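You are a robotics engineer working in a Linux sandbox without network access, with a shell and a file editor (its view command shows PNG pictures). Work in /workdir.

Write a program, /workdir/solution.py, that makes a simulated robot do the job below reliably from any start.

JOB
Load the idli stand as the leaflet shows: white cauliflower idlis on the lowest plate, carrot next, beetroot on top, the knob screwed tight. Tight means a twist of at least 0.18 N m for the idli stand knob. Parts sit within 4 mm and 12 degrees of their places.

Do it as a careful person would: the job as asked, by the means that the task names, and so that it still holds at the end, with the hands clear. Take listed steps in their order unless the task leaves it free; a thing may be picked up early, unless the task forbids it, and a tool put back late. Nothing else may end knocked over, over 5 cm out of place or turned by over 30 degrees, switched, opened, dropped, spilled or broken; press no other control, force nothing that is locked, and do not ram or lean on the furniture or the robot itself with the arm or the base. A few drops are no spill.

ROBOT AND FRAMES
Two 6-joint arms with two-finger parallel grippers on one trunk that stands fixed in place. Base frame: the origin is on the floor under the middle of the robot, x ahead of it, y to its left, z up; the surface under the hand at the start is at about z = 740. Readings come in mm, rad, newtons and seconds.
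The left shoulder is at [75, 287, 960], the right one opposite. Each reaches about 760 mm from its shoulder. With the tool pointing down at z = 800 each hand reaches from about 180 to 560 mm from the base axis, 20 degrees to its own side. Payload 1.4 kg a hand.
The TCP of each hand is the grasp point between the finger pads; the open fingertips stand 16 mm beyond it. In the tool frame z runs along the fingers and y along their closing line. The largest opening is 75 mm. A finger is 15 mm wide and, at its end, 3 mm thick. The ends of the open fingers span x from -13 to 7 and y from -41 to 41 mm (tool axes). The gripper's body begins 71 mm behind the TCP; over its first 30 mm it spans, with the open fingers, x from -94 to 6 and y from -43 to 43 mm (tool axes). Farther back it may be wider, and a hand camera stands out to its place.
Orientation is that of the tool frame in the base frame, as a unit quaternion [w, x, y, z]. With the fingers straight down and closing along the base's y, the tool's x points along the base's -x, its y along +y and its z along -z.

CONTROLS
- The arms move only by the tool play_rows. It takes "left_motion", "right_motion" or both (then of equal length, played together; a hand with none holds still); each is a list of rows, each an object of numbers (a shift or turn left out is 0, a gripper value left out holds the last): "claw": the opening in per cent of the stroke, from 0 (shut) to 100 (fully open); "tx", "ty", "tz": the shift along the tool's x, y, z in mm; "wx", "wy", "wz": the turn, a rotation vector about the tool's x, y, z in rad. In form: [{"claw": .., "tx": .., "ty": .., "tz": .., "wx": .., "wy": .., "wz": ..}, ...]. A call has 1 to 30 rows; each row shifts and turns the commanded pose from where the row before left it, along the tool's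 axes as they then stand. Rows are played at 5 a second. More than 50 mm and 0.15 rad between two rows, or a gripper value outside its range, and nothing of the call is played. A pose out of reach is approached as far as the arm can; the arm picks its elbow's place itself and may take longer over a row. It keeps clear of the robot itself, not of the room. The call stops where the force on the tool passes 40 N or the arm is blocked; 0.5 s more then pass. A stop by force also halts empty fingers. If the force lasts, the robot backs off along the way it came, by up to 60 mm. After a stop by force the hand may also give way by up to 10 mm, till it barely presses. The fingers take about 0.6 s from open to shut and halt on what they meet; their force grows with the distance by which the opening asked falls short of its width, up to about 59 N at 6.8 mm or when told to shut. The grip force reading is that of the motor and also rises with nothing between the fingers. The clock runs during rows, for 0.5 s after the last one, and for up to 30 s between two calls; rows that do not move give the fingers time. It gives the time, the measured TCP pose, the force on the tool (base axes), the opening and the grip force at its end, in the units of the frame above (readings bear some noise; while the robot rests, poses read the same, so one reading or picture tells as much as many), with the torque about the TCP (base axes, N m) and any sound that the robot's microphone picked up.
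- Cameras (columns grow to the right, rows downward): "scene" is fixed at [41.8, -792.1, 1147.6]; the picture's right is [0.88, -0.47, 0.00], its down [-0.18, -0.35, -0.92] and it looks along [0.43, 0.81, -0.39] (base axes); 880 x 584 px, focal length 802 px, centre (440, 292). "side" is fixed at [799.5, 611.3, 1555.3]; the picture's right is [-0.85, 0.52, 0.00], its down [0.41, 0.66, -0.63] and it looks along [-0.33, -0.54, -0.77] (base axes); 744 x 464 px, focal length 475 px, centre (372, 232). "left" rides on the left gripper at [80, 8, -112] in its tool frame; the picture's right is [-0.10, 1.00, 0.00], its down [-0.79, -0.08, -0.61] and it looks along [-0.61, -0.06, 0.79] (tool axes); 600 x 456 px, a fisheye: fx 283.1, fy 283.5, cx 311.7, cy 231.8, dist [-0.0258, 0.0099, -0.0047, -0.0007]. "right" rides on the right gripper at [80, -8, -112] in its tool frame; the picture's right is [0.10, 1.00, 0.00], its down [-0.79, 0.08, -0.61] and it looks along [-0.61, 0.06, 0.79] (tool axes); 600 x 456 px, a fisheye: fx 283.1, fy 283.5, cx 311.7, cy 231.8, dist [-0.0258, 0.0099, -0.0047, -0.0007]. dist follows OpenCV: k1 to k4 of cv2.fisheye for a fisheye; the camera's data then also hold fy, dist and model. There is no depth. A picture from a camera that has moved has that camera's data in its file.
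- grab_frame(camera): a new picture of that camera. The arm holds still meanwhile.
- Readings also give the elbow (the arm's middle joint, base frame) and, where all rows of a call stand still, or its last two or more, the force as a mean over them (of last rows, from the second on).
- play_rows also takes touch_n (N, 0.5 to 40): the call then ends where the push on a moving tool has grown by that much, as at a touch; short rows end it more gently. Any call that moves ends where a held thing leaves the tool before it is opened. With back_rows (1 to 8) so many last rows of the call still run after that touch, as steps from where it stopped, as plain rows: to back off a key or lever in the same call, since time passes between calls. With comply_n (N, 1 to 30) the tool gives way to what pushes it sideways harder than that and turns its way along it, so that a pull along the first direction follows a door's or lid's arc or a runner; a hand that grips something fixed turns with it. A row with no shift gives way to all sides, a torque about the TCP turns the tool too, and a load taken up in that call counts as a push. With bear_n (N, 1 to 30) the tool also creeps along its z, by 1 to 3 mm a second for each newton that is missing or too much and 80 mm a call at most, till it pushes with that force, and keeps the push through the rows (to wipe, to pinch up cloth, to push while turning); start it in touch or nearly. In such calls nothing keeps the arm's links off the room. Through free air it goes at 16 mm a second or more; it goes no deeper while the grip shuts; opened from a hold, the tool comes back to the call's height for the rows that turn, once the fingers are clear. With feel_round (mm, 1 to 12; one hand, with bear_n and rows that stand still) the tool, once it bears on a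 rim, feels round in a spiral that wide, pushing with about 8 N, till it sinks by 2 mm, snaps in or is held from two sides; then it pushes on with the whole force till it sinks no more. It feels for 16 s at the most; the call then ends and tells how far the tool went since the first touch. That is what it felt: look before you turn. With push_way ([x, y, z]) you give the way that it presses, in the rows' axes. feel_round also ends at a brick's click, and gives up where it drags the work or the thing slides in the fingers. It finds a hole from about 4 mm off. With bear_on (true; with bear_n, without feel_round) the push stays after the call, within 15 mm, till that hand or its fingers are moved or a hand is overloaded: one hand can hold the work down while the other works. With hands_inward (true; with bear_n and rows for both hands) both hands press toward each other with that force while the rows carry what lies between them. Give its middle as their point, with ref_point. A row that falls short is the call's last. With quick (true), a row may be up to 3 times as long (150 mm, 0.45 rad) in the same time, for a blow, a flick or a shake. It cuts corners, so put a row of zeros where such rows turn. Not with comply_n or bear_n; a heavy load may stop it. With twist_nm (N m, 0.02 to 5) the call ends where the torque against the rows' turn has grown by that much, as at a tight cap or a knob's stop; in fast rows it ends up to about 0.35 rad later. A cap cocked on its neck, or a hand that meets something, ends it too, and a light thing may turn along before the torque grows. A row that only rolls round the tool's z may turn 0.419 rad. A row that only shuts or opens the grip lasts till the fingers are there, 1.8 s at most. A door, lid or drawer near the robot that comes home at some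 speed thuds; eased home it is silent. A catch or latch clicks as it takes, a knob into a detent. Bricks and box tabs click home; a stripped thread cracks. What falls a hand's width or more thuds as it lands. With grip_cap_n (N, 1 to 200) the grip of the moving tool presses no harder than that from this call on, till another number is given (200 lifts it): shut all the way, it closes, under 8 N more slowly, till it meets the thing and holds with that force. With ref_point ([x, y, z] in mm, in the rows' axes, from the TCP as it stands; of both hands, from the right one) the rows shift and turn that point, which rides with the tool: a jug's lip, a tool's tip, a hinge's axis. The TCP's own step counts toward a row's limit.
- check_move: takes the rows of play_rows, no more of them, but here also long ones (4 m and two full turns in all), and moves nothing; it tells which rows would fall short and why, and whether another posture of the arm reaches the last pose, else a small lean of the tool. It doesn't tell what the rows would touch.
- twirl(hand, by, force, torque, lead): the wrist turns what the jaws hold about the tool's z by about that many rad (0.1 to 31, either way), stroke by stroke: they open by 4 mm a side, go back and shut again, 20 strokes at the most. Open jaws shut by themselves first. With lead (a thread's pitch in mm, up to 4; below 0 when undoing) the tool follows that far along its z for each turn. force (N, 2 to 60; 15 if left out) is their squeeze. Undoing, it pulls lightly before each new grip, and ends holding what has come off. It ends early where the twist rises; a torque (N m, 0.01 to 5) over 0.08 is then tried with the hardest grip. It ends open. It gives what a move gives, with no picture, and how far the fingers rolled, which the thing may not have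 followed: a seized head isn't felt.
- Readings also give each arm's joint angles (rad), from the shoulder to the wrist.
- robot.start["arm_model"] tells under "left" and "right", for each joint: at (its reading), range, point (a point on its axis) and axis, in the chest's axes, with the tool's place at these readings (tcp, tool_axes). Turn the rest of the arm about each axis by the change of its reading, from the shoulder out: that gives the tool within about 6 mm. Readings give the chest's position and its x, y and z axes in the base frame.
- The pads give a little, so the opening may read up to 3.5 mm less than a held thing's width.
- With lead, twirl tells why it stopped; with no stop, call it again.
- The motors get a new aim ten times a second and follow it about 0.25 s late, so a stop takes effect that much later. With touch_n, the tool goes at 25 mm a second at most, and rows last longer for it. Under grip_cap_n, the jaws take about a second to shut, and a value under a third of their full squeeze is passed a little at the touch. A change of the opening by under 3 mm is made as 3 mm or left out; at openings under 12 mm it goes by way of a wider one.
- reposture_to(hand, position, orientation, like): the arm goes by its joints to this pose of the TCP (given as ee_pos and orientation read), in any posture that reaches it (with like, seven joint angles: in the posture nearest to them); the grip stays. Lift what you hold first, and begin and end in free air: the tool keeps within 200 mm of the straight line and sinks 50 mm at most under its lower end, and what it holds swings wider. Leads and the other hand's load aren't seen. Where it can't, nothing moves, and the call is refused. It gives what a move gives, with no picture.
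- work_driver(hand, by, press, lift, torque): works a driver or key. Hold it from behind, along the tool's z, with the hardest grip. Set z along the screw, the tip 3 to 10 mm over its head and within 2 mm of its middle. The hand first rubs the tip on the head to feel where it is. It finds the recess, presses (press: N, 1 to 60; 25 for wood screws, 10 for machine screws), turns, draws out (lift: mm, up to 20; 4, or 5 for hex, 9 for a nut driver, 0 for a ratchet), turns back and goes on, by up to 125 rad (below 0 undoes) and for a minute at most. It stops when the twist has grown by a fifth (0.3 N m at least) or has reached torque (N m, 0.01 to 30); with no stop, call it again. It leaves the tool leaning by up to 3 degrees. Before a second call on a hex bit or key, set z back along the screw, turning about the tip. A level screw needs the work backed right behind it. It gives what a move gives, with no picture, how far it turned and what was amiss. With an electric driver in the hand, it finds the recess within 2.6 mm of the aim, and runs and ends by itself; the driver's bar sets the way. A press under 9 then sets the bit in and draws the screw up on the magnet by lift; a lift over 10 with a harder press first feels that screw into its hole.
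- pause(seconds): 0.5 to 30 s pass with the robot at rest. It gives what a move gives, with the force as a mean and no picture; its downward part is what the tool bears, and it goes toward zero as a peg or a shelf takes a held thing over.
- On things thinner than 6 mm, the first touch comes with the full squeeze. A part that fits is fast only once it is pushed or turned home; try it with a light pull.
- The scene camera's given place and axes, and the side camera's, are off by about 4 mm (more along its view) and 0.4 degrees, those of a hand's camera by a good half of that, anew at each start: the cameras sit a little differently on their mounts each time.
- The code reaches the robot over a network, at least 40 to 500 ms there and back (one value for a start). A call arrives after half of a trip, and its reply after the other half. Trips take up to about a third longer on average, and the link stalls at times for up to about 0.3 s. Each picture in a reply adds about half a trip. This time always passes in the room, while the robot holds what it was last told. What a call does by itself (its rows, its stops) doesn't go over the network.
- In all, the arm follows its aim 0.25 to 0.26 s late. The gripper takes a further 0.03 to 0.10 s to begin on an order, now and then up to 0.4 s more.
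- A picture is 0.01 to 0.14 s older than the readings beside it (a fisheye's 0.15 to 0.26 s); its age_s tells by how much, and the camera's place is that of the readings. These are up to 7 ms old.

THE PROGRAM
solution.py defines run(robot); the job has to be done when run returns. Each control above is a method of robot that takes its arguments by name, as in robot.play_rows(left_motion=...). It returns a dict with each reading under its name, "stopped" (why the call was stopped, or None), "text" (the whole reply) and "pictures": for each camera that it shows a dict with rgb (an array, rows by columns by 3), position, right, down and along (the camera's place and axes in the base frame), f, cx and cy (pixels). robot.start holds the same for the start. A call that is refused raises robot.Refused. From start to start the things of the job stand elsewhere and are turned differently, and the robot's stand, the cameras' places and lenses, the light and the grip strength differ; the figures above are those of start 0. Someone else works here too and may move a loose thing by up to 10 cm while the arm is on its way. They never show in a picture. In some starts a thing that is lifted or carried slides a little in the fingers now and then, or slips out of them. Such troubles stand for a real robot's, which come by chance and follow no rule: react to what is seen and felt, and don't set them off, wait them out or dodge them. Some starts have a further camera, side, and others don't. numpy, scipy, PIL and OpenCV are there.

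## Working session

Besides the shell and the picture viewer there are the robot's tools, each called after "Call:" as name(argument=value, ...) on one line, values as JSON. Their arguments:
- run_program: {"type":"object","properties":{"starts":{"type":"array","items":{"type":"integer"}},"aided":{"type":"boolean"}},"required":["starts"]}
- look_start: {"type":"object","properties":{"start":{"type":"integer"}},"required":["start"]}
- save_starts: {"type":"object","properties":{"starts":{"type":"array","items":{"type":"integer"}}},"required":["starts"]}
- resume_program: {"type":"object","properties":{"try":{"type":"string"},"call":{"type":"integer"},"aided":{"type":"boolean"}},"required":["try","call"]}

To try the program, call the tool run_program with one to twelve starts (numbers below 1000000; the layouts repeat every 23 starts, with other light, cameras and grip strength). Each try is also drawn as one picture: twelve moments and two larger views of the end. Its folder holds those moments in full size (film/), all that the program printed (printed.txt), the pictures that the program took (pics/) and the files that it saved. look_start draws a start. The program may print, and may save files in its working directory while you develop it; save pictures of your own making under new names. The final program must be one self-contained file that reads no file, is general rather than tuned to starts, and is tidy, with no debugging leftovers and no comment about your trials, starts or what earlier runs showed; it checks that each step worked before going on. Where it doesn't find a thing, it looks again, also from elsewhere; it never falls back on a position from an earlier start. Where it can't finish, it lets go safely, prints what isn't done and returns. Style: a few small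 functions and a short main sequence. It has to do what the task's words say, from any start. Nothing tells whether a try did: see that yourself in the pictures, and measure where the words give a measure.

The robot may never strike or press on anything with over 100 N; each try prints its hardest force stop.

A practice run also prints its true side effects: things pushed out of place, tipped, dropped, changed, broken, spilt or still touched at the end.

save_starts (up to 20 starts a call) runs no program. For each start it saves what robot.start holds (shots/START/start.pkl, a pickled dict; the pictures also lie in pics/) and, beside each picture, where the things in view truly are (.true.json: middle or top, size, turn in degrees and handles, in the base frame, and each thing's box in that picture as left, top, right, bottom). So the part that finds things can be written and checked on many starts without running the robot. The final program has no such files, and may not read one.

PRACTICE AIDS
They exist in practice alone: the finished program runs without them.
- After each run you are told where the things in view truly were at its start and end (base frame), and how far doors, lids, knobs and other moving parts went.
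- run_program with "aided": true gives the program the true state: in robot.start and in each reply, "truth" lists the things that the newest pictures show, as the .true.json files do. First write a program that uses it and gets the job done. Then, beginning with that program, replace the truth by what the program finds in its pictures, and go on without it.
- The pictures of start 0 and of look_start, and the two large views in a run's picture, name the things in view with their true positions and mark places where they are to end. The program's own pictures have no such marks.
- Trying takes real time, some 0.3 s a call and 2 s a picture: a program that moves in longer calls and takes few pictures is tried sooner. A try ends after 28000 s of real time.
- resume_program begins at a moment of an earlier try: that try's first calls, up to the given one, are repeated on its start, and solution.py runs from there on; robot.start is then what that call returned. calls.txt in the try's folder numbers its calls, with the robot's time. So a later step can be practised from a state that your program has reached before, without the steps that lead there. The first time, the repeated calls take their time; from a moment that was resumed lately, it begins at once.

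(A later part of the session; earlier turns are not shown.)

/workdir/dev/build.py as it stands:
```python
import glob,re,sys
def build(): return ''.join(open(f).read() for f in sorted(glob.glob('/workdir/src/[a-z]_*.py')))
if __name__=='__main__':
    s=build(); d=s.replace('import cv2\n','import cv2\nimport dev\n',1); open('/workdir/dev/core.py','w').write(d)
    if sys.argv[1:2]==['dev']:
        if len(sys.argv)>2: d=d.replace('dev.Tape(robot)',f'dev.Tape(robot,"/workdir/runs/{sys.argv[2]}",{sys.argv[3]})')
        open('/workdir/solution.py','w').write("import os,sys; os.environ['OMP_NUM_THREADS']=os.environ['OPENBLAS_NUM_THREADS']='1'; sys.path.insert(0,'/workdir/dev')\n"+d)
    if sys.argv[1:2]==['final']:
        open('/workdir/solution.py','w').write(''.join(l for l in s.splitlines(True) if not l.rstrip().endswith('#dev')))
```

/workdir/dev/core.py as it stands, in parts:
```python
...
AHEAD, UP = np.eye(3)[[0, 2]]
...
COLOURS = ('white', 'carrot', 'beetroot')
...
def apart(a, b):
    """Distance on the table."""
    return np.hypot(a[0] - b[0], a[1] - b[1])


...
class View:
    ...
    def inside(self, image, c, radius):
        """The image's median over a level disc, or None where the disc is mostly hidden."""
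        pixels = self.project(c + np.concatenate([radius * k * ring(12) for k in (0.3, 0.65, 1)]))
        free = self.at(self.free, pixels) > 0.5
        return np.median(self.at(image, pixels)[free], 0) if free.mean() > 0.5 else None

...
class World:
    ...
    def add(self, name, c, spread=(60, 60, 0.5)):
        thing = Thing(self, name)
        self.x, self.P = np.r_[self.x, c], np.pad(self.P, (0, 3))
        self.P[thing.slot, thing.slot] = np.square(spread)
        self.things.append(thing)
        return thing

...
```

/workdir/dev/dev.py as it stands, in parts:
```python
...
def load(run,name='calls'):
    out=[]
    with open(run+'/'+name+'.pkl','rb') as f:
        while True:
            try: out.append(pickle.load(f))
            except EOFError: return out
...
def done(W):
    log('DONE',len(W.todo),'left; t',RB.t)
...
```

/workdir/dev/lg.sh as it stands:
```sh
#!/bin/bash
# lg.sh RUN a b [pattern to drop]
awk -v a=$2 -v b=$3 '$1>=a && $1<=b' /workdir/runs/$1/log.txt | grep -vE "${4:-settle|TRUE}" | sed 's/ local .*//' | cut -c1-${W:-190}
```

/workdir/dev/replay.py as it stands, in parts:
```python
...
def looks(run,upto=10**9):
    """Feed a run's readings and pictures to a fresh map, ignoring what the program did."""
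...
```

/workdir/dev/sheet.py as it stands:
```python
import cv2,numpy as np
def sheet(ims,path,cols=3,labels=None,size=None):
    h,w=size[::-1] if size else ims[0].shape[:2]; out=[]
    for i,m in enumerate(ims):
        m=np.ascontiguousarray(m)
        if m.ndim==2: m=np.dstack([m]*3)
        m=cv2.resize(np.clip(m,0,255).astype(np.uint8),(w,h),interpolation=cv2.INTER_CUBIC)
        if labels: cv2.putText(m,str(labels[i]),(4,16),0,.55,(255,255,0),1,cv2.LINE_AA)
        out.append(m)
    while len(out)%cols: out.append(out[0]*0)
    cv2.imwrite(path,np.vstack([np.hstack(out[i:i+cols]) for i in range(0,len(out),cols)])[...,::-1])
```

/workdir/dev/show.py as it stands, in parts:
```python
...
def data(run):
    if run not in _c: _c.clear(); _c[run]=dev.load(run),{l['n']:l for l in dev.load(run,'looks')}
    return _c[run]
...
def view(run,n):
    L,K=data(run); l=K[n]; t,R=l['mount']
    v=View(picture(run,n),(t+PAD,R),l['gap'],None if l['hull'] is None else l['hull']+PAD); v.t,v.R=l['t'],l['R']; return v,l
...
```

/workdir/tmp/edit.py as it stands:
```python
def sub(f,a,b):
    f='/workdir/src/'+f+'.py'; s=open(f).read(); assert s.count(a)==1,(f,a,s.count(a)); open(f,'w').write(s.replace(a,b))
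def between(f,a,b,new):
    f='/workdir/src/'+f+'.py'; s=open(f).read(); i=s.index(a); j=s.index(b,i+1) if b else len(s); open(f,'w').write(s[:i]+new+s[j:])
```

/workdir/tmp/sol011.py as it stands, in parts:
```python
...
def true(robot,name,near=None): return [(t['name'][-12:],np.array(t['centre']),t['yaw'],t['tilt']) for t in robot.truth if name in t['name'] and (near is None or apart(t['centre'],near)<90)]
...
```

```bash
cd /workdir && for r in runs/022_* runs/023_*; do echo "$r $(grep ' wind' $r/log.txt | tail -1 | cut -c1-110)"; done; cat dev/ends.py
```

```text
runs/022_start101  681  wind -30.00 press 20 twist 0.41 0.36 spun 0.16 31.20 [ 2.  -0.1 -0.2]
runs/022_start102  697  wind -65.00 press 20 twist 0.39 0.34 spun 0.16 31.10 [ 0.1  0.2 -2.2]
runs/022_start103  790  wind -55.00 press 20 twist 0.40 0.36 spun 0.39 31.60 [ 0.4  1.  -0.4]
runs/022_start806 
runs/022_start820  889  wind -65.00 press 20 twist 0.43 0.38 spun 0.24 31.00 [ 0.3 -0.9 -1. ]
runs/022_start823  841  wind -65.00 press 20 twist 0.45 0.39 spun 0.26 31.90 [ 0.   0.4 -0.7]
runs/023_start104  715  wind -65.00 press 20 twist 0.46 0.39 spun 0.25 31.50 [ 0.   0.4 -1.8]
runs/023_start105  672  wind -65.00 press 20 twist 0.42 0.36 spun 0.10 31.60 [ 0.5  0.8 -2.1]
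runs/023_start106  684  wind -30.00 press 20 twist 0.42 0.39 spun 2.32 31.70 [ 0.1 -0.1 -1. ]
runs/023_start107  711  wind -65.00 press 20 twist 0.44 0.39 spun 0.38 30.80 [ 2.1 -1.5  0.3]
runs/023_start108  713  wind -65.00 press 20 twist 0.40 0.35 spun 1.13 31.60 [ 0.8 -0.3 -1.6]
runs/023_start109  726  wind -55.00 press 20 twist 0.42 0.36 spun 0.86 30.90 [-0.5 -0.7  1.1]
runs/023_start110  758  wind -40.00 press 20 twist 0.56 0.50 spun 0.21 30.90 [ 0.5  0.  -0.3]
runs/023_start111  704  wind -50.00 press 20 twist 0.50 0.45 spun 0.56 31.70 [-0.2 -0.  -0.8]
runs/023_start112  695  wind -55.00 press 20 twist 0.50 0.44 spun 0.29 30.40 [0.  0.9 0.9]
runs/023_start113  697  wind -20.00 press 20 twist 0.40 0.34 spun 0.25 31.40 [ 0.1  0.1 -0.4]
runs/023_start806 
runs/023_start811  712  wind -65.00 press 20 twist 0.48 0.42 spun 0.25 31.50 [-0.6  0.4  0.5]
"""ends.py BATCH: the last hand picture at the knob and the end view of each try."""
import sys,glob,cv2,numpy as np; sys.path.insert(0,'/workdir/dev')
from sheet import sheet
ims=[];lab=[]
for run in sorted(glob.glob(f'/workdir/runs/{sys.argv[1]}_*'),key=lambda r:int(r.split('start')[1])):
    m=cv2.imread(sorted(glob.glob(run+'/film/*.png'))[-1])[...,::-1]; h,w=m.shape[:2]
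    hsv=m.astype(int); mask=((hsv[...,0]>1.6*hsv[...,1])&(hsv[...,2]>1.05*hsv[...,1])&(hsv[...,0]>90)).astype(np.uint8)
    ora=((hsv[...,0]>1.3*hsv[...,1])&(hsv[...,1]>1.6*hsv[...,2])&(hsv[...,0]>80)).astype(np.float32)
    k=int(h*.09); s=np.minimum(cv2.blur(mask.astype(np.float32),(2*k,2*k)),cv2.blur(ora,(2*k,2*k))); y,x=np.unravel_index(s.argmax(),s.shape)
    r=int(h*.19); M=np.float32([[225/r,0,225-x*225/r],[0,225/r,225-y*225/r]])
    ims.append(cv2.warpAffine(m,M,(450,450),flags=cv2.INTER_CUBIC)); lab.append(run.split('start')[1])
sheet(ims,'/workdir/tmp/a.png',4,lab,(420,420))
```

```bash
cd /workdir && W=150 dev/lg.sh 023_start108 160 172 | head -14; W=150 dev/lg.sh 023_start108 250 290 'settle|TRUE|travel' | head -30; python3 dev/show.py 023_start108 169 254 284 2>&1 | tail -1
```

```text
 161    held [-0.1 -0.  -0.1] [-0.1 -0.  -0.1]
 161   look 45 left [311.1  83.1 954.4] iiiiiiiiii 19
 162  lower 918.00 [-0.2  0.1 -1.2] 21.10
 163    held [-0.  0. -0.] [ 0.  0. -0.]
 163   look 46 left [310.5  83.9 940. ] iiiiiii 19
 164  lower 898.00 [ 0.7  0.5 -1.5] 21.10
 165  lower 867.00 [ 0.4  0.1 -1.8] 21.10
 166  lower 766.00 [-0.2  0.  -0.8] 21.10
 170    pruned carrot [ 344.9 -158.7  757.5] 8 True
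 170    pruned foot [310.8  84.4 742.6] 9 True
 170   look 47 left [310.4  85.1 935.1] PiiiiiiI 19
 170  plate at [310.2  84.5 779.8] 60.53
 170 DONE 10 left; t 264.70
 170  grip white [ 485.2 -246.   757.3] [right [120.   0. 140.   0.] 0] 6.01
 251  gripped spacer 21.20 [-1.1 -1.  -0.9]
 253    held [ 0.  -0.2  0. ] 0.78
 253   look 62 left [437.3 354.8 805.1] spk 14
 255    pruned carrot [498.3 -97.2 757.7] 16 True
 255    held [-0.1  0.4 -0. ] 0.69
 255   look 63 left [310.5  82.2 945.9] piikiisiI 14
 256  lower 918.00 [-0.4 -0.2 -0.6] 21.20
 257    held [0.  0.3 0. ] 0.65
 257   look 64 left [309.6  83.9 927.9] piisiiik 14
 258  lower 898.00 [-0.4 -0.  -1. ] 21.20
 259  lower 879.00 [-0.7  0.3 -0.3] 21.20
 260  lower 794.00 [-0.4  0.1  0.3] 21.20
 264   look 65 left [309.   84.5 933.3] spiiiiik 14
 264  spacer off [  0.5   0.4 -25.5]
 264 DONE 8 left; t 420.10
 264  grip plate [514.5 257.6 753.7] [left [80. 20. 30.  0.] 0] 4.01
 267   look 66 left [514.4 257.5 817.3] spp 14
 270  gripped plate 21.10 [ 0.8 -0.3 -0.3]
 272    held [ 0.2 -0.1  0.1] [-0.1  0.   0.2]
 272   look 67 left [515.1 257.3 816. ] ps 13
 274    held [ 0.  -0.1  0.3] [-0.3  0.1 -0. ]
 274   look 68 left [309.4  86.9 954.8] iipisikiiii 13
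 275  lower 918.00 [-1.8  0.3 -0.5] 21.10
 276    pruned white [498.1 -97.3 757.4] 4 True
 276    held [ 0.  0. -0.] [ 0. -0.  0.]
 276   look 69 left [308.2  84.  942.8] piisiiikiiI 13
 279  lower 898.00 [-0.5 -0.1  0.1] 21.10
 280  lower 867.00 [ 0.  -0.1 -1. ] 21.10
 281  lower 810.00 [-0.3 -0.7  1. ] 21.10
 285    pruned plate [310.   84.1 779.4] 11 True
```

View /workdir/tmp/a.png

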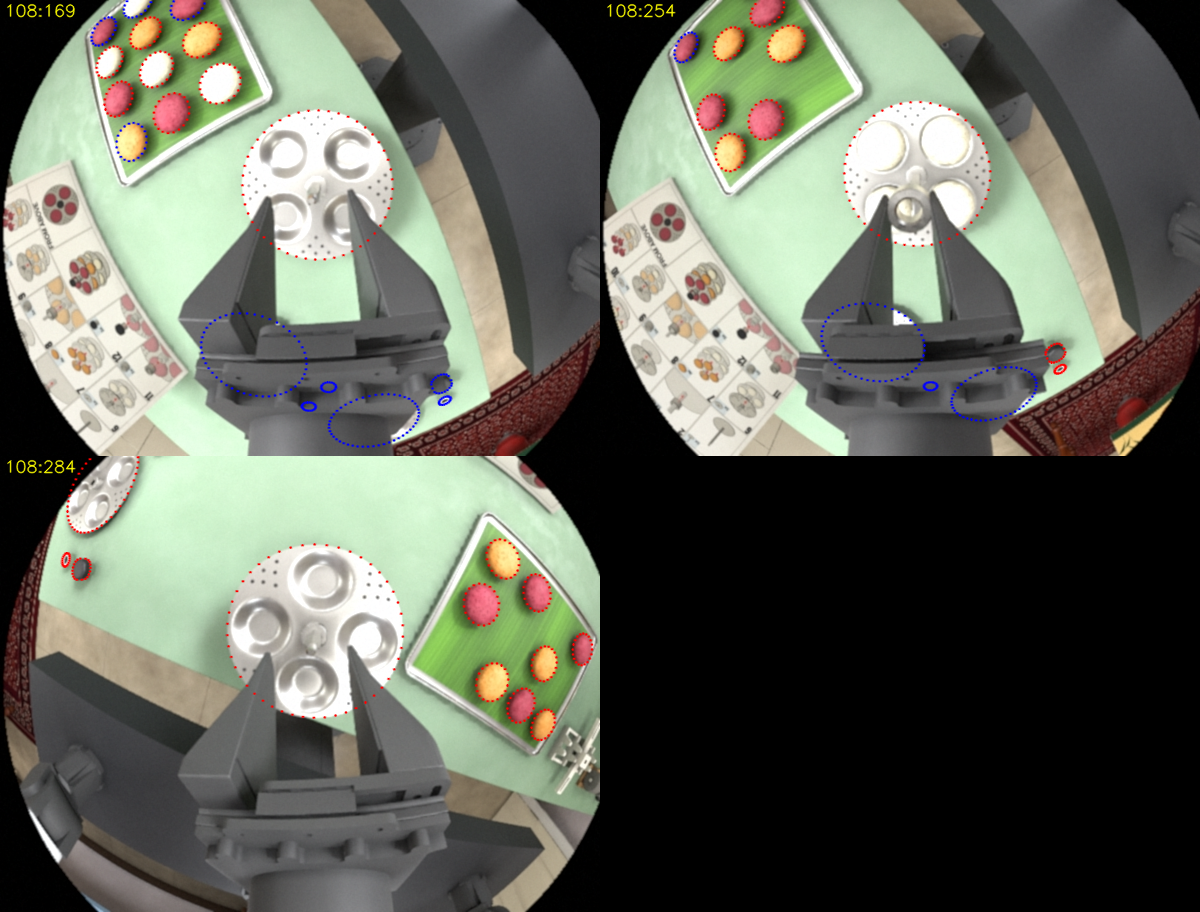

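```bash
cd /workdir && cat src/c_view.py
```

```text
# ---------------------------------------------------------------- pictures

# For each kind, the band of radii that is not green and the band around it that is, in shares of its radius.
BANDS = {'plate': (0.5, 0.92, 1.06, 1.25), 'foot': (0.4, 0.9, 1.08, 1.3), 'idli': (0, 0.8, 1.2, 1.5),
         'knob': (0, 0.8, 1.3, 1.7), 'spacer': (0.55, 0.95, 1.3, 1.9),
         'fallen knob': (0, 0.55, 0.9, 1.2), 'fallen spacer': (0, 0.6, 1.1, 1.6)}
# The steam holes of a plate whose square hole lies along the axes, and its cups.
DOTS = np.concatenate([np.array([[56, 0, 1], [65.6, 6.8, 1], [65.6, -6.8, 1], [73.6, 0, 1], [72.2, 14, 1],
                                 [72.2, -14, 1]]) @ rot(2, k * np.pi / 2) for k in range(4)])
CUPS = 48.5 * ring(8)[1::2] + 4 * UP


def disc(width):
    return cv2.getStructuringElement(cv2.MORPH_ELLIPSE, (width, width))


def island(mask, width):
    """The largest part of a mask that is at least that wide and does not reach its border."""
    wide = cv2.morphologyEx(np.uint8(mask), cv2.MORPH_OPEN, disc(width))
    labels = ndimage.label(np.pad(wide, 1, constant_values=1))[0][1:-1, 1:-1]
    return labels == 2 + np.bincount(labels.ravel(), minlength=3)[2:].argmax()


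class Sighting:
    """A thing as fitted in one picture: quality is the share of its outline that fits, seen the share in view."""

    def __init__(self, kind, c, cov, quality=1.0, seen=1.0, axes=None):
        self.name, self.kind, self.c, self.cov = kind, kind, c, cov + 0.2 ** 2 * np.eye(3)
        self.quality, self.seen, self.axes = quality, seen, axes


class View:
    """A hand camera's picture, with the camera's place t and axes R in the map.

    Relative to the green table, grey is a pixel's brightness, and hue and tint tell how far from green it is.
    solid marks what is not table, black what of that is dark, free what neither the hand nor its load hides."""

    def __init__(self, picture, mount, gap, load):
        self.lens, (self.t, self.R) = picture, mount
        self.rgb = cv2.GaussianBlur(picture['rgb'].astype(np.float32), (0, 0), 0.6)
        self.beside_fingers = self.free = self.beside_gripper(gap)
        if load is not None:
            self.free = cv2.fillConvexPoly(self.free.copy(), cv2.convexHull(np.int32(self.project(load))), 0)
        red, green, blue = cv2.split(self.rgb)
        other = (2 * red + blue) / 3
        ratio = (cv2.GaussianBlur(other, (0, 0), 0.7) + 2) / (cv2.GaussianBlur(green, (0, 0), 0.7) + 2)
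        table = (ratio > 0.6) & (ratio < 0.92) & (blue > 0.62 * green) & (red < green) & (green > 45)
        table &= self.beside_fingers > 0
        usual, self.level = (np.median(ratio[table]), np.median(green[table])) if table.sum() > 200 else (0.8, 150)
        self.hue = ratio / usual - 1
        self.tint = (other - usual * green) / self.level
        self.grey = green / self.level
        dark = np.clip((0.45 - self.grey) / 0.1, 0, 1) * (self.hue > -0.08)
        self.solid = np.maximum(np.clip((self.hue - 0.04) / 0.08, 0, 1), dark).astype(np.float32)
        self.black = self.solid * np.clip((0.8 - self.grey) / 0.2, 0, 1)
        self.spots = cKDTree(np.r_[self.dark_spots(), [[-99, -99]]])

    def project(self, points):
        """The pixels at which these points show through the fisheye."""
        X, lens = (np.asarray(points) - self.t) @ self.R, self.lens
        r = np.hypot(X[..., 0], X[..., 1]) + 1e-9
        angle = np.minimum(np.arctan2(r, X[..., 2]), 1.5)
        scale = angle * np.polyval([*lens['dist'][::-1], 1], angle * angle) / r
        return np.stack([lens['f'] * scale * X[..., 0] + lens['cx'], lens['fy'] * scale * X[..., 1] + lens['cy']], -1)

    def slant(self, c):
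        """How far aside a place lies from the camera for each mm that it lies below."""
        return apart(c, self.t) / max(self.t[2] - c[2], 1)

    @staticmethod
    def at(image, pixels):
        """The image's values at these pixels."""
        flat = np.asarray(pixels, np.float32).reshape(len(pixels), -1, 2)
        values = cv2.remap(image, flat[..., 0], flat[..., 1], cv2.INTER_LINEAR)
        return values.reshape(pixels.shape[:-1] + image.shape[2:])

    def beside_gripper(self, gap):
        """1 where the picture shows the room, 0 on the gripper and the lens's dark border."""
        mask = np.zeros(self.rgb.shape[:2], np.uint8)
        finger = np.array([[7, 0, 16], [7, 3, 16], [7, 7, -5], [7, 29, -48], [7, 29, -64], [-90, 20, -64],
                           [-90, -1, -64], [-5, 0, 16]]) + [0, gap / 2, 0]
        body = [[7, y, -56] for y in np.linspace(-44, 44, 5)] + [[7, 44, -200], [7, -44, -200]]
        for part in (finger, finger * [1, -1, 1], body):
            cv2.fillPoly(mask, [np.int32(self.project(part))], 1)
        rows, columns = np.indices(mask.shape)
        mask[np.hypot(columns - self.lens['cx'], rows - self.lens['cy']) > 1.04 * self.lens['f']] = 1
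        mask[[0, -1]] = mask[:, [0, -1]] = 1
        return 1 - cv2.dilate(mask, np.ones((7, 7), np.uint8)).astype(np.float32)

    def outline(self, kind, c):
        """Points on the outline that such a thing has with its middle at c."""
        radius, _, half = SHAPES[kind]
        circle = ring(96 if radius > 40 else 40)
        if kind != 'idli':  # a drum: its lower rim where the wall shows, else its upper one
            hidden = np.tanh(6 * (circle @ (c - self.t) + radius) / np.linalg.norm(c - self.t))
            return c + radius * circle + half * np.outer(hidden, UP)
        size = np.array([radius, radius, half])
        eye = (self.t - c) / size
        distance = np.linalg.norm(eye)
        eye = eye / distance
        across = np.cross(eye, [0.3, 0.9, 0])
        across /= np.linalg.norm(across)
        rim = circle @ np.array([across, np.cross(eye, across), eye])
        return c + size * (eye / distance + np.sqrt(max(1 - distance ** -2, 0.01)) * rim)

    @staticmethod
    def normals(pixels):
        """The outward directions of a closed line of pixels."""
        along = np.roll(pixels, -1, 0) - np.roll(pixels, 1, 0)
        normals = np.c_[along[:, 1], -along[:, 0]] / (np.linalg.norm(along, axis=1)[:, None] + 1e-9)
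        return normals * np.sign(np.sum(normals * (pixels - pixels.mean(0))))

    def edges(self, kind, c, reach):
        """Where the thing gives way to the ground near its expected outline: pixels, normals, found, in view."""
        pixels = self.project(self.outline(kind, c))
        normals, steps = self.normals(pixels), np.arange(-reach - 3, reach + 3.01, 0.5)
        rays = pixels[:, None] + steps[:, None] * normals[:, None]
        value, thing = (-self.grey, self.black) if kind == 'knob' else (self.tint, self.solid)
        value, ground, free = self.at(value, rays), 1 - self.at(thing, rays), self.at(self.free, rays) > 0.5
        drop = value[:, 4:-8] + value[:, 5:-7] - value[:, 7:-5] - value[:, 8:-4]
        i, k = np.arange(len(rays)), np.argmax(drop * (0.05 + ground[:, 12:]) * (1.05 - ground[:, 3:-9]), 1)
        for _ in range(2):
            k = np.clip(k, 1, drop.shape[1] - 2)
            k += np.argmax([drop[i, k - 1], drop[i, k], drop[i, k + 1]], 0) - 1
        k = np.clip(k, 1, drop.shape[1] - 2)
        before, peak, after = drop[i, k - 1], drop[i, k], drop[i, k + 1]
        curvature = np.minimum(before - 2 * peak + after, -1e-6)
        offset = steps[k + 6] + 0.5 * np.clip(0.5 * (before - after) / curvature, -1, 1)
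        seen = free[:, len(steps) // 2]
        found = seen & free[i, k + 6] & (ground[i, k + 12] > 0.4) & (peak > 0.03)
        return pixels + offset[:, None] * normals, normals, found, seen

    def fit(self, kind, guess, rough=6.0, slack=6.0):
        """Fit the outline from a guess that is about rough off on the table and slack in height."""
        c = np.array(guess, float)
        scale = self.lens['f'] / np.linalg.norm(c - self.t)
        for reach in (np.clip(round(rough * scale), 4, 16), 4, 3):
            pixels, normals, found, seen = self.edges(kind, c, reach)
            if found.mean() < 0.25:
                return None
            for tolerance in (reach / 2, reach / 4, 0.6, 0.6):
                outlines = self.project([self.outline(kind, c + nudge) for nudge in 0.1 * np.eye(4, 3)])
                *nudged, error = np.sum((outlines - pixels) * normals, 2)
                J = 10 * (nudged - error).T
                weights = found / (1 + (error / tolerance) ** 2) ** 2
                c -= np.linalg.solve(J.T @ (weights[:, None] * J) + np.diag([1e-3, 1e-3, slack ** -2]),
                                     J.T @ (weights * error) + UP * (c - guess) / slack ** 2)
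            if np.linalg.norm(c - guess) > 3 * (rough + slack):
                return None
        good = found & (abs(error) < 1 + 0.01 * SHAPES[kind][0] * scale)
        if good.mean() < 0.25:
            return None
        J = np.c_[J, np.ones(len(J))][good]
        cov = np.linalg.inv(J.T @ J * 100 / len(good) + np.diag([1e-4, 1e-4, 1e-4, 0.4 ** -2]))[:3, :3]
        return Sighting(kind, c, cov, good.sum() / max(seen.sum(), 1), seen.mean())

    def fallen(self, kind, guess):
        """A sighting of a knob or a spacer that lies on its side near the guess, or None."""
        cells = np.r_[guess[:2], 759] + grid([36, 36, 0], (73, 73, 1)).reshape(73, 73, 3)
        pixels = self.project(cells)
        solid, black, grey, free = (self.at(image, pixels) for image in (self.solid, self.black, self.grey, self.free))
        head = island((black > 0.5) | (free < 0.5), 13)
        steel = island((solid - black > 0.5) | (free < 0.5), 7 if head.any() else 11)
        if kind == 'fallen knob' and 400 < head.sum() < 1100 and 50 < steel.sum() < 300:
            c, collar = cells[head].mean(0), cells[steel].mean(0)
            yaw, fits = bearing(collar, c), 15 < apart(collar, c) < 23 and np.percentile(grey[steel], 90) > 0.9
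        elif kind == 'fallen spacer' and not head.any() and 160 < steel.sum() < 380:
            along_y, along_x = np.gradient(grey)  # its sheen runs in stripes along its axis
            stripes = (along_x + 1j * along_y)[ndimage.binary_erosion(steel, iterations=3)] ** 2
            c, yaw = cells[steel].mean(0), np.angle(-stripes.sum()) / 2
            length = np.ptp(cells[steel] @ rot(2, yaw)[:, 0])
            fits = abs(stripes.sum()) > 0.75 * abs(stripes).sum() and 13 < length < 21
        else:
            return None
        around = self.at(self.solid * self.free, self.project(c + 1.4 * SHAPES[kind][0] * ring(24)))
        return self.rough(kind, c, rot(2, yaw)) if fits and around.mean() < 0.13 and self.slant(c) < 1 else None

    def upturned(self, guess):
        """A sighting of a knob that stands on its head near the guess, by its steel collar and bore; or None."""
        top = np.r_[guess[:2], TOPS['upturned knob']]
        if self.slant(top) > 1.3:
            return None
        shift, score = self.locate([top + radius * ring(32) for radius in (10.7, 3)], 12)
        bore, collar = (np.median(self.at(self.grey, self.project(top + shift + r * ring(24)))) for r in (0.8, 7))
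        head = self.at(self.black * self.free, self.project(top + shift + 13 * ring(24) - 22 * UP)).mean()
        fits = score > 0.77 and bore < 0.3 * collar and head > 0.55
        return self.rough('upturned knob', top + shift) if fits else None

    def rough(self, kind, c, axes=None):
        """A sighting of a thing on the table that is known only by its direction from the camera."""
        c = np.r_[c[:2], SHAPES[kind][1]]
        return Sighting(kind, c, 4 * np.eye(3) + np.outer(c - self.t, c - self.t) / 100, axes=axes)

    def inside(self, image, c, radius):
        """The image's median over a level disc, or None where the disc is mostly hidden."""
        pixels = self.project(c + np.concatenate([radius * k * ring(12) for k in (0.3, 0.65, 1)]))
        free = self.at(self.free, pixels) > 0.5
        return np.median(self.at(image, pixels)[free], 0) if free.mean() > 0.5 else None

    def colour(self, c, radius=15):
        """'white', 'carrot', 'beetroot', 'dark' or 'green' around c; None where hidden."""
        rgb = self.inside(self.rgb, c, radius)
        if rgb is None:
            return None
        red, green, blue = rgb / self.level
        if red > 1.5 * green and blue > 0.9 * green:
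            return 'beetroot'
        if red > 1.15 * green and blue < 0.75 * green:
            return 'carrot'
        if self.inside(self.solid, c, radius) < 0.5:
            return 'green'
        return 'dark' if green < 0.6 else 'white'

    def guesses(self, searched, step=2.5):
        """Places where a disc stands out from the green, for each searched (kind, height)."""
        span = min(1.9 * (self.t[2] - TABLE), 480)
        line, height = np.arange(-span, span, step), 754.0
        cells = np.stack([*np.meshgrid(self.t[0] + line, self.t[1] + line), np.full((len(line),) * 2, height)], -1)
        pixels = self.project(cells)
        free = self.at(self.free, pixels)
        solid = self.at(self.solid, pixels) * free
        for kind, z in searched:
            bands, least = BANDS[kind], 0.3 if kind == 'spacer' else 0.5
            shrink = (self.t[2] - z) / (self.t[2] - height)
            if shrink < 0.35:
                continue
            radius = SHAPES[kind][0] / shrink / step
            n = int(radius * bands[3]) + 1
            distance = np.hypot(*np.mgrid[-n:n + 1, -n:n + 1]) / radius
            discs = [np.float32((distance >= a) & (distance <= b)) for a, b in (bands[:2], bands[2:])]
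            shown, filled = ([cv2.filter2D(m, -1, d / d.sum(), borderType=0) for d in discs] for m in (free, solid))
            score = (filled[0] / (shown[0] + 0.02) - filled[1] / (shown[1] + 0.02)) * (np.minimum(*shown) > 0.35)
            for c in cells[(score > least) & (score == ndimage.maximum_filter(score, int(1.2 * radius) | 1))]:
                yield kind, self.t + (c - self.t) * shrink

    def sighting(self, kind, guess, expected, slack):
        """The thing at a guess, if it shows well; one that is expected there may be half hidden."""
        radius, _, half = SHAPES[kind]
        if kind in ('knob', 'upturned knob'):
            s = self.upturned(guess) or (self.slant(guess) < 0.6 and self.fallen('fallen knob', guess))
            if s or kind in FALLEN:
                return s
        s = self.fallen(kind, guess) if kind in FALLEN else self.fit(kind, guess, 4 + 0.08 * radius, slack)
        if s and (s.quality < 0.7 or s.seen < 0.5):
            s = s if expected and s.quality > 0.55 and s.seen > 0.3 and apart(s.c, guess) < 6 else None
        if kind == 'plate':
            s = self.level_plate(s.c if s else guess, 1.5 if s else 7.5) or s
        if not s or abs(s.c[2] - guess[2]) > 2.5 * slack:
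            return None
        colour = self.colour(s.c + 0.6 * half * UP, 0.6 * radius)
        s.name = colour if kind == 'idli' else kind
        return s if colour in {'idli': COLOURS, 'knob': ('dark', 'white')}.get(kind, [colour]) else None

    def sightings(self, expected, guessed, slack):
        """The things that show well at the expected and at the merely guessed (kind, place)."""
        found = []
        for i, (kind, guess) in enumerate(expected + guessed):
            taken = [(s.kind, s.c) for s in found]
            if i >= len(expected) and self.slant(guess) > 0.6:  # from aside, a fallen part can pass for an upright one
                taken += [(other, c) for other, c in expected if other in FALLEN]
            if self.slant(guess) < 2.2 and all(apart(guess, c) > SHAPES[other][0] for other, c in taken):
                found += filter(None, [self.sighting(kind, guess, i < len(expected), slack)])
        self.raw = found  #dev
        for s in found: s.t, s.R = self.t, self.R  #dev
        return found

    def locate(self, rims, span):
        """The level shift that puts these closed lines on the best edges, on any ground, and how good those are."""
        image = (np.log(self.rgb + 20) @ [[0, 0, 1.5], [1, 3, -1.5], [0, -3, 0]]).astype(np.float32)
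        points, shift = np.concatenate(rims), np.zeros(3)
        normals = 1.2 * np.concatenate([self.normals(self.project(rim)) for rim in rims])
        for reach in (span, 0.7):
            shifts = shift + grid([reach, reach, 0], (25, 25, 1))
            pixels = self.project(points + shifts[:, None])
            step = np.linalg.norm(self.at(image, pixels - normals) - self.at(image, pixels + normals), axis=-1)
            free = self.at(self.beside_fingers, pixels)
            score = (free * np.tanh(step / 0.25)).sum(1) / (free.sum(1) + 4)
            shift = shifts[score.argmax()]
        return shift, score.max()

    def dark_spots(self):
        """The middles of the small dark spots in the picture."""
        around = cv2.morphologyEx(self.grey, cv2.MORPH_CLOSE, disc(13))
        depth = cv2.GaussianBlur(1 - self.grey / (around + 0.05), (0, 0), 1.2) * self.beside_fingers
        labels, _ = ndimage.label((depth > 0.17) & (depth > 0.6 * cv2.dilate(depth, np.ones((7, 7), np.uint8))))
        small = [i + 1 for i, box in enumerate(ndimage.find_objects(labels)) if max(labels[box].shape) < 13]
        return np.reshape(ndimage.center_of_mass(depth, labels, small), (-1, 2))[:, ::-1]

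    def plate(self, c, axes, guesses, spread):
        """A sighting of a plate by its steam holes, or None.

        The guesses are shifts and turns from c and axes; spread tells how large these usually are."""
        def holes(x):
            turns = Rotation.from_rotvec(x[..., 3:]).as_matrix() @ axes
            return self.project(c + x[..., None, :3] + DOTS @ turns.swapaxes(-1, -2))
        x = guesses[np.minimum(self.spots.query(holes(guesses), distance_upper_bound=6)[0], 6).sum(1).argmin()]
        for tolerance in (3, 3, 2, 2, 1.5, 1, 1):
            pixels = holes(x + np.r_[np.diag(spread) / 100, [np.zeros(6)]])
            errors, nearest = self.spots.query(pixels[-1])
            weights = np.repeat(1 / (1 + (errors / tolerance) ** 2) ** 2, 2)
            J = 100 * (pixels[:-1] - pixels[-1]).reshape(6, -1)
            cov = np.linalg.inv(J * weights @ J.T + 0.2 * np.eye(6))
            misses = (self.spots.data[nearest] - pixels[-1]).ravel()
            x = x + spread * (cov @ (J @ (weights * misses) - 0.2 * x / spread))
        if (errors < 1.2).sum() >= 10:
            return Sighting('plate', c + x[:3], (cov * np.outer(spread, spread))[:3, :3], axes=turn(x[3:]) @ axes)
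        return None

    def level_plate(self, c, span):
        """A sighting of a level plate within span of c, however it is turned; None where its holes do not show."""
        if np.linalg.norm(c - self.t) > 320 or self.inside(self.grey, c, 60) is None:
            return None
        count = round(span / 1.5) + 1
        return self.plate(c, np.eye(3), grid([span, span, 0, 0, 0, QUARTER / 2], (count, count, 1, 1, 1, 41)),
                          np.array([6, 6, 6, 0.01, 0.01, 1]))

    def idli_in(self, cup, colour):
        """How far an idli of this colour lies from the middle of a cup, or None if the cup is empty."""
        shift = self.locate([self.outline('idli', cup)], 12)[0]
        top = cup + shift + 8 * UP
        grey = self.at(self.grey, self.project(top + np.multiply.outer([5, 10, 15, 19], ring(16))))
        smooth = grey.std() < 0.115 * grey.mean()  # bare steel is as pale as a white idli, but has holes
        dev.log('   cup', shift, self.colour(top), 100 * grey.std() / grey.mean())  #dev
        return shift if self.colour(top) == colour and (smooth or colour != 'white') else None
```

```bash
cd /workdir && python3 dev/build.py && cat > tmp/col.py <<'E'
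import sys,glob,pickle,os; sys.path.insert(0,'/workdir/dev')
import show; from show import *
out=[]; done=set()
for run in sorted(glob.glob('/workdir/runs/0[12]*'),reverse=True):
    n=int(run.split('start')[1])
    if n in done or not os.path.exists(run+'/map.pkl') or not os.path.exists(run+'/looks.pkl') or int(run.split('/')[-1][:3])<12: continue
    done.add(n)
    M=[(a,c) for a,c,k in pickle.load(open(run+'/map.pkl','rb'))['things'] if a in COLOURS and k>2]
    L,K=data(run); ks=[k for k in K if sum(t[1]=='idli' and t[3] for t in K[k]['things'])>2]
    for k in ks[::3]:
        v,l=view(run,k)
        m=(v.solid<0.1)&(v.free>0)&(abs(v.hue)<0.04)&(v.grey>.6); table=np.median(v.rgb[m],0)
        for name,kind,c,seen,_ in l['things']:
            if kind=='idli' and seen and (true:=[a for a,d in M if apart(c,d)<6]):
                rgb=v.inside(v.rgb,c+8*UP,15.8)
                if rgb is not None: out.append((n,l['arm'],k,true[0],name,rgb,table,v.level))
pickle.dump(out,open('/workdir/tmp/col.pkl','wb')); print(len(done),len(out))
E
timeout 560 python3 tmp/col.py && python3 - <<'E'
import pickle,numpy as np,collections
np.set_printoptions(precision=2,suppress=True)
O=pickle.load(open('/workdir/tmp/col.pkl','rb'))
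print(collections.Counter((o[0],o[1],o[3],o[4]) for o in O if o[3]!=o[4]))
for c in ('white','carrot','beetroot'):
    A=np.array([o[5] for o in O if o[3]==c]); T=np.array([o[6] for o in O if o[3]==c]); r,g,b=A.T
    P=lambda x:np.percentile(x,[0,.5,5,50,95,99.5,100])
    print(c,len(A),'\n r/g',P(r/g),'\n b/g',P(b/g),'\n b/r',P(b/r),'\n r',P(r),'\n g',P(g))
E
```

```text
70 7436
Counter({(108, 'left', 'carrot', 'white'): 4, (111, 'left', 'carrot', 'white'): 1, (18, 'right', 'carrot', 'white'): 1, (907, 'right', 'white', 'carrot'): 1})
white 1784 
 r/g [0.95 0.95 0.98 1.02 1.08 1.11 1.57] 
 b/g [0.47 0.8  0.82 0.88 0.97 1.   1.  ] 
 b/r [0.3  0.73 0.77 0.86 0.98 1.   1.01] 
 r [126.07 157.55 191.26 240.57 254.66 254.86 254.93] 
 g [120.56 150.24 183.39 232.57 254.61 254.83 254.88]
carrot 2673 
 r/g [1.1  1.18 1.29 1.43 1.54 1.6  1.71] 
 b/g [0.42 0.46 0.48 0.53 0.59 0.64 0.69] 
 b/r [0.26 0.29 0.31 0.37 0.46 0.53 0.59] 
 r [132.67 151.   178.59 227.44 254.21 254.63 254.75] 
 g [ 89.39  99.89 120.6  158.24 195.48 214.44 230.96]
beetroot 2979 
 r/g [1.8  1.91 2.03 2.26 2.48 2.62 2.74] 
 b/g [1.01 1.03 1.06 1.14 1.21 1.27 1.29] 
 b/r [0.39 0.42 0.44 0.5  0.57 0.62 0.64] 
 r [105.07 114.62 139.02 177.18 218.15 242.92 253.7 ] 
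 g [ 41.79  47.23  58.64  79.05 101.05 115.   125.9 ]
```

```bash
cd /workdir && python3 - <<'E'
import sys; sys.path.insert(0,'tmp')
from edit import sub
sub('c_view',"if red > 1.15 * green and blue < 0.75 * green:","if red > 0.97 * green and blue < 0.75 * green:")
import pickle,numpy as np,collections
np.set_printoptions(precision=2,suppress=True)
O=pickle.load(open('/workdir/tmp/col.pkl','rb'))
def col(rgb):
    r,g,b=rgb
    return 'beetroot' if r>1.5*g and b>.9*g else 'carrot' if r>.97*g and b<.75*g else 'white'
print([(o[:5],o[5]) for o in O if col(o[5])!=o[3]])
print(sorted(round(float(o[5][2]/o[5][1]),2) for o in O if o[3]=='white')[:8])
T=np.array([o[6] for o in O]); print('table r/g',np.percentile(T[:,0]/T[:,1],[0,50,100]),'b/g',np.percentile(T[:,2]/T[:,1],[0,50,100]),'g',np.percentile(T[:,1],[0,5,50,95,100]))
lv=collections.defaultdict(list)
for o in O: lv[o[:2]].append(o[7])
print(sorted(((round(float(np.median(v))),k) for k,v in lv.items()),reverse=True)[:8], sorted(((round(float(np.median(v))),k) for k,v in lv.items()))[:4])
E
python3 dev/build.py; cat > tmp/col2.py <<'E'
import sys,glob,pickle,os; sys.path.insert(0,'/workdir/dev')
import show; from show import *
np.set_printoptions(precision=2)
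out=[]
for run in sorted(glob.glob('/workdir/runs/02[123]*'))+sorted(glob.glob('/workdir/runs/01[47]*')):
    if not os.path.exists(run+'/looks.pkl'): continue
    L,K=data(run); ks=[k for k in K if any(t[1]=='knob' and t[3] for t in K[k]['things'])]
    for k in ks[::5]:
        v,l=view(run,k)
        for name,kind,c,seen,n in l['things']:
            if kind=='knob' and seen and n>3 and (rgb:=v.inside(v.rgb,c+3.6*UP,9.7)) is not None: out.append(rgb)
r,g,b=np.array(out).T; print(len(r),'knob r/g',np.percentile(r/g,[0,1,50,99,100]),'b/g',np.percentile(b/g,[0,1,50,100]),'as carrot',((r>.97*g)&(b<.75*g)).sum())
E
timeout 500 python3 tmp/col2.py; grep -h '   cup' runs/023_start108/log.txt | cut -c1-70 | head -8
```

```text
[((907, 'right', 498, 'white', 'carrot'), array([188.89, 120.56,  56.79], dtype=float32))]
[0.47, 0.78, 0.79, 0.79, 0.79, 0.79, 0.79, 0.8]
table r/g [0.76 0.87 0.98] b/g [0.73 0.82 0.91] g [ 92.94 130.09 169.57 205.93 235.07]
[(223, (108, 'left')), (213, (43, 'left')), (211, (110, 'left')), (209, (111, 'left')), (204, (961, 'left')), (201, (955, 'left')), (199, (802, 'left')), (199, (112, 'left'))] [(113, (11, 'right')), (128, (16, 'left')), (133, (8, 'right')), (135, (820, 'right'))]
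452 knob r/g [0.92 0.93 1.02 1.14 1.33] b/g [0.89 0.9  0.98 1.08] as carrot 0
 243    cup [0.2 0.  0. ] white 2.24
 243    cup [1.1 1.1 0. ] white 2.29
 243    cup [-0.3  1.5  0. ] white 2.06
 243    cup [-1.4 -1.3  0. ] white 4.61
 288    cup [-3.2 -9.6  0. ] white 16.78
 288    cup [ 1.2 -2.4  0. ] white 15.57
 288    cup [0.1 1.8 0. ] white 14.63
 288    cup [2.1 0.  0. ] white 19.03
```

```bash
cd /workdir && python3 - <<'E'
import sys; sys.path.insert(0,'tmp')
from edit import sub
sub('c_view',"red > 0.97 * green and blue","red > 1.04 * green and blue")
E
python3 dev/build.py final && cp solution.py tmp/final_v8.py && rm -rf tmp/src_v8 && cp -r src tmp/src_v8 && wc -l solution.py && awk 'length>120' solution.py | wc -l; grep -n -i -E '\bdev\b|open\(|pickle|truth|start ?[0-9]' solution.py; python3 -m pyflakes solution.py 2>&1 | head; python3 -c "import solution; print('ok')"; ls runs | sed 's/.*start//' | sort -n | uniq | tr '\n' ' '
```

```text
1735 solution.py
0
python3.13: No module named pyflakes
ok
0 1 2 3 4 5 6 7 8 9 10 11 12 13 14 15 16 17 18 19 20 21 22 28 30 34 38 40 43 46 47 48 49 52 54 55 56 58 59 60 65 67 68 70 71 72 73 74 75 76 77 79 84 101 102 103 104 105 106 107 108 109 110 111 112 113 801 802 803 806 807 811 820 823 900 907 916 950 955 961 968 
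```

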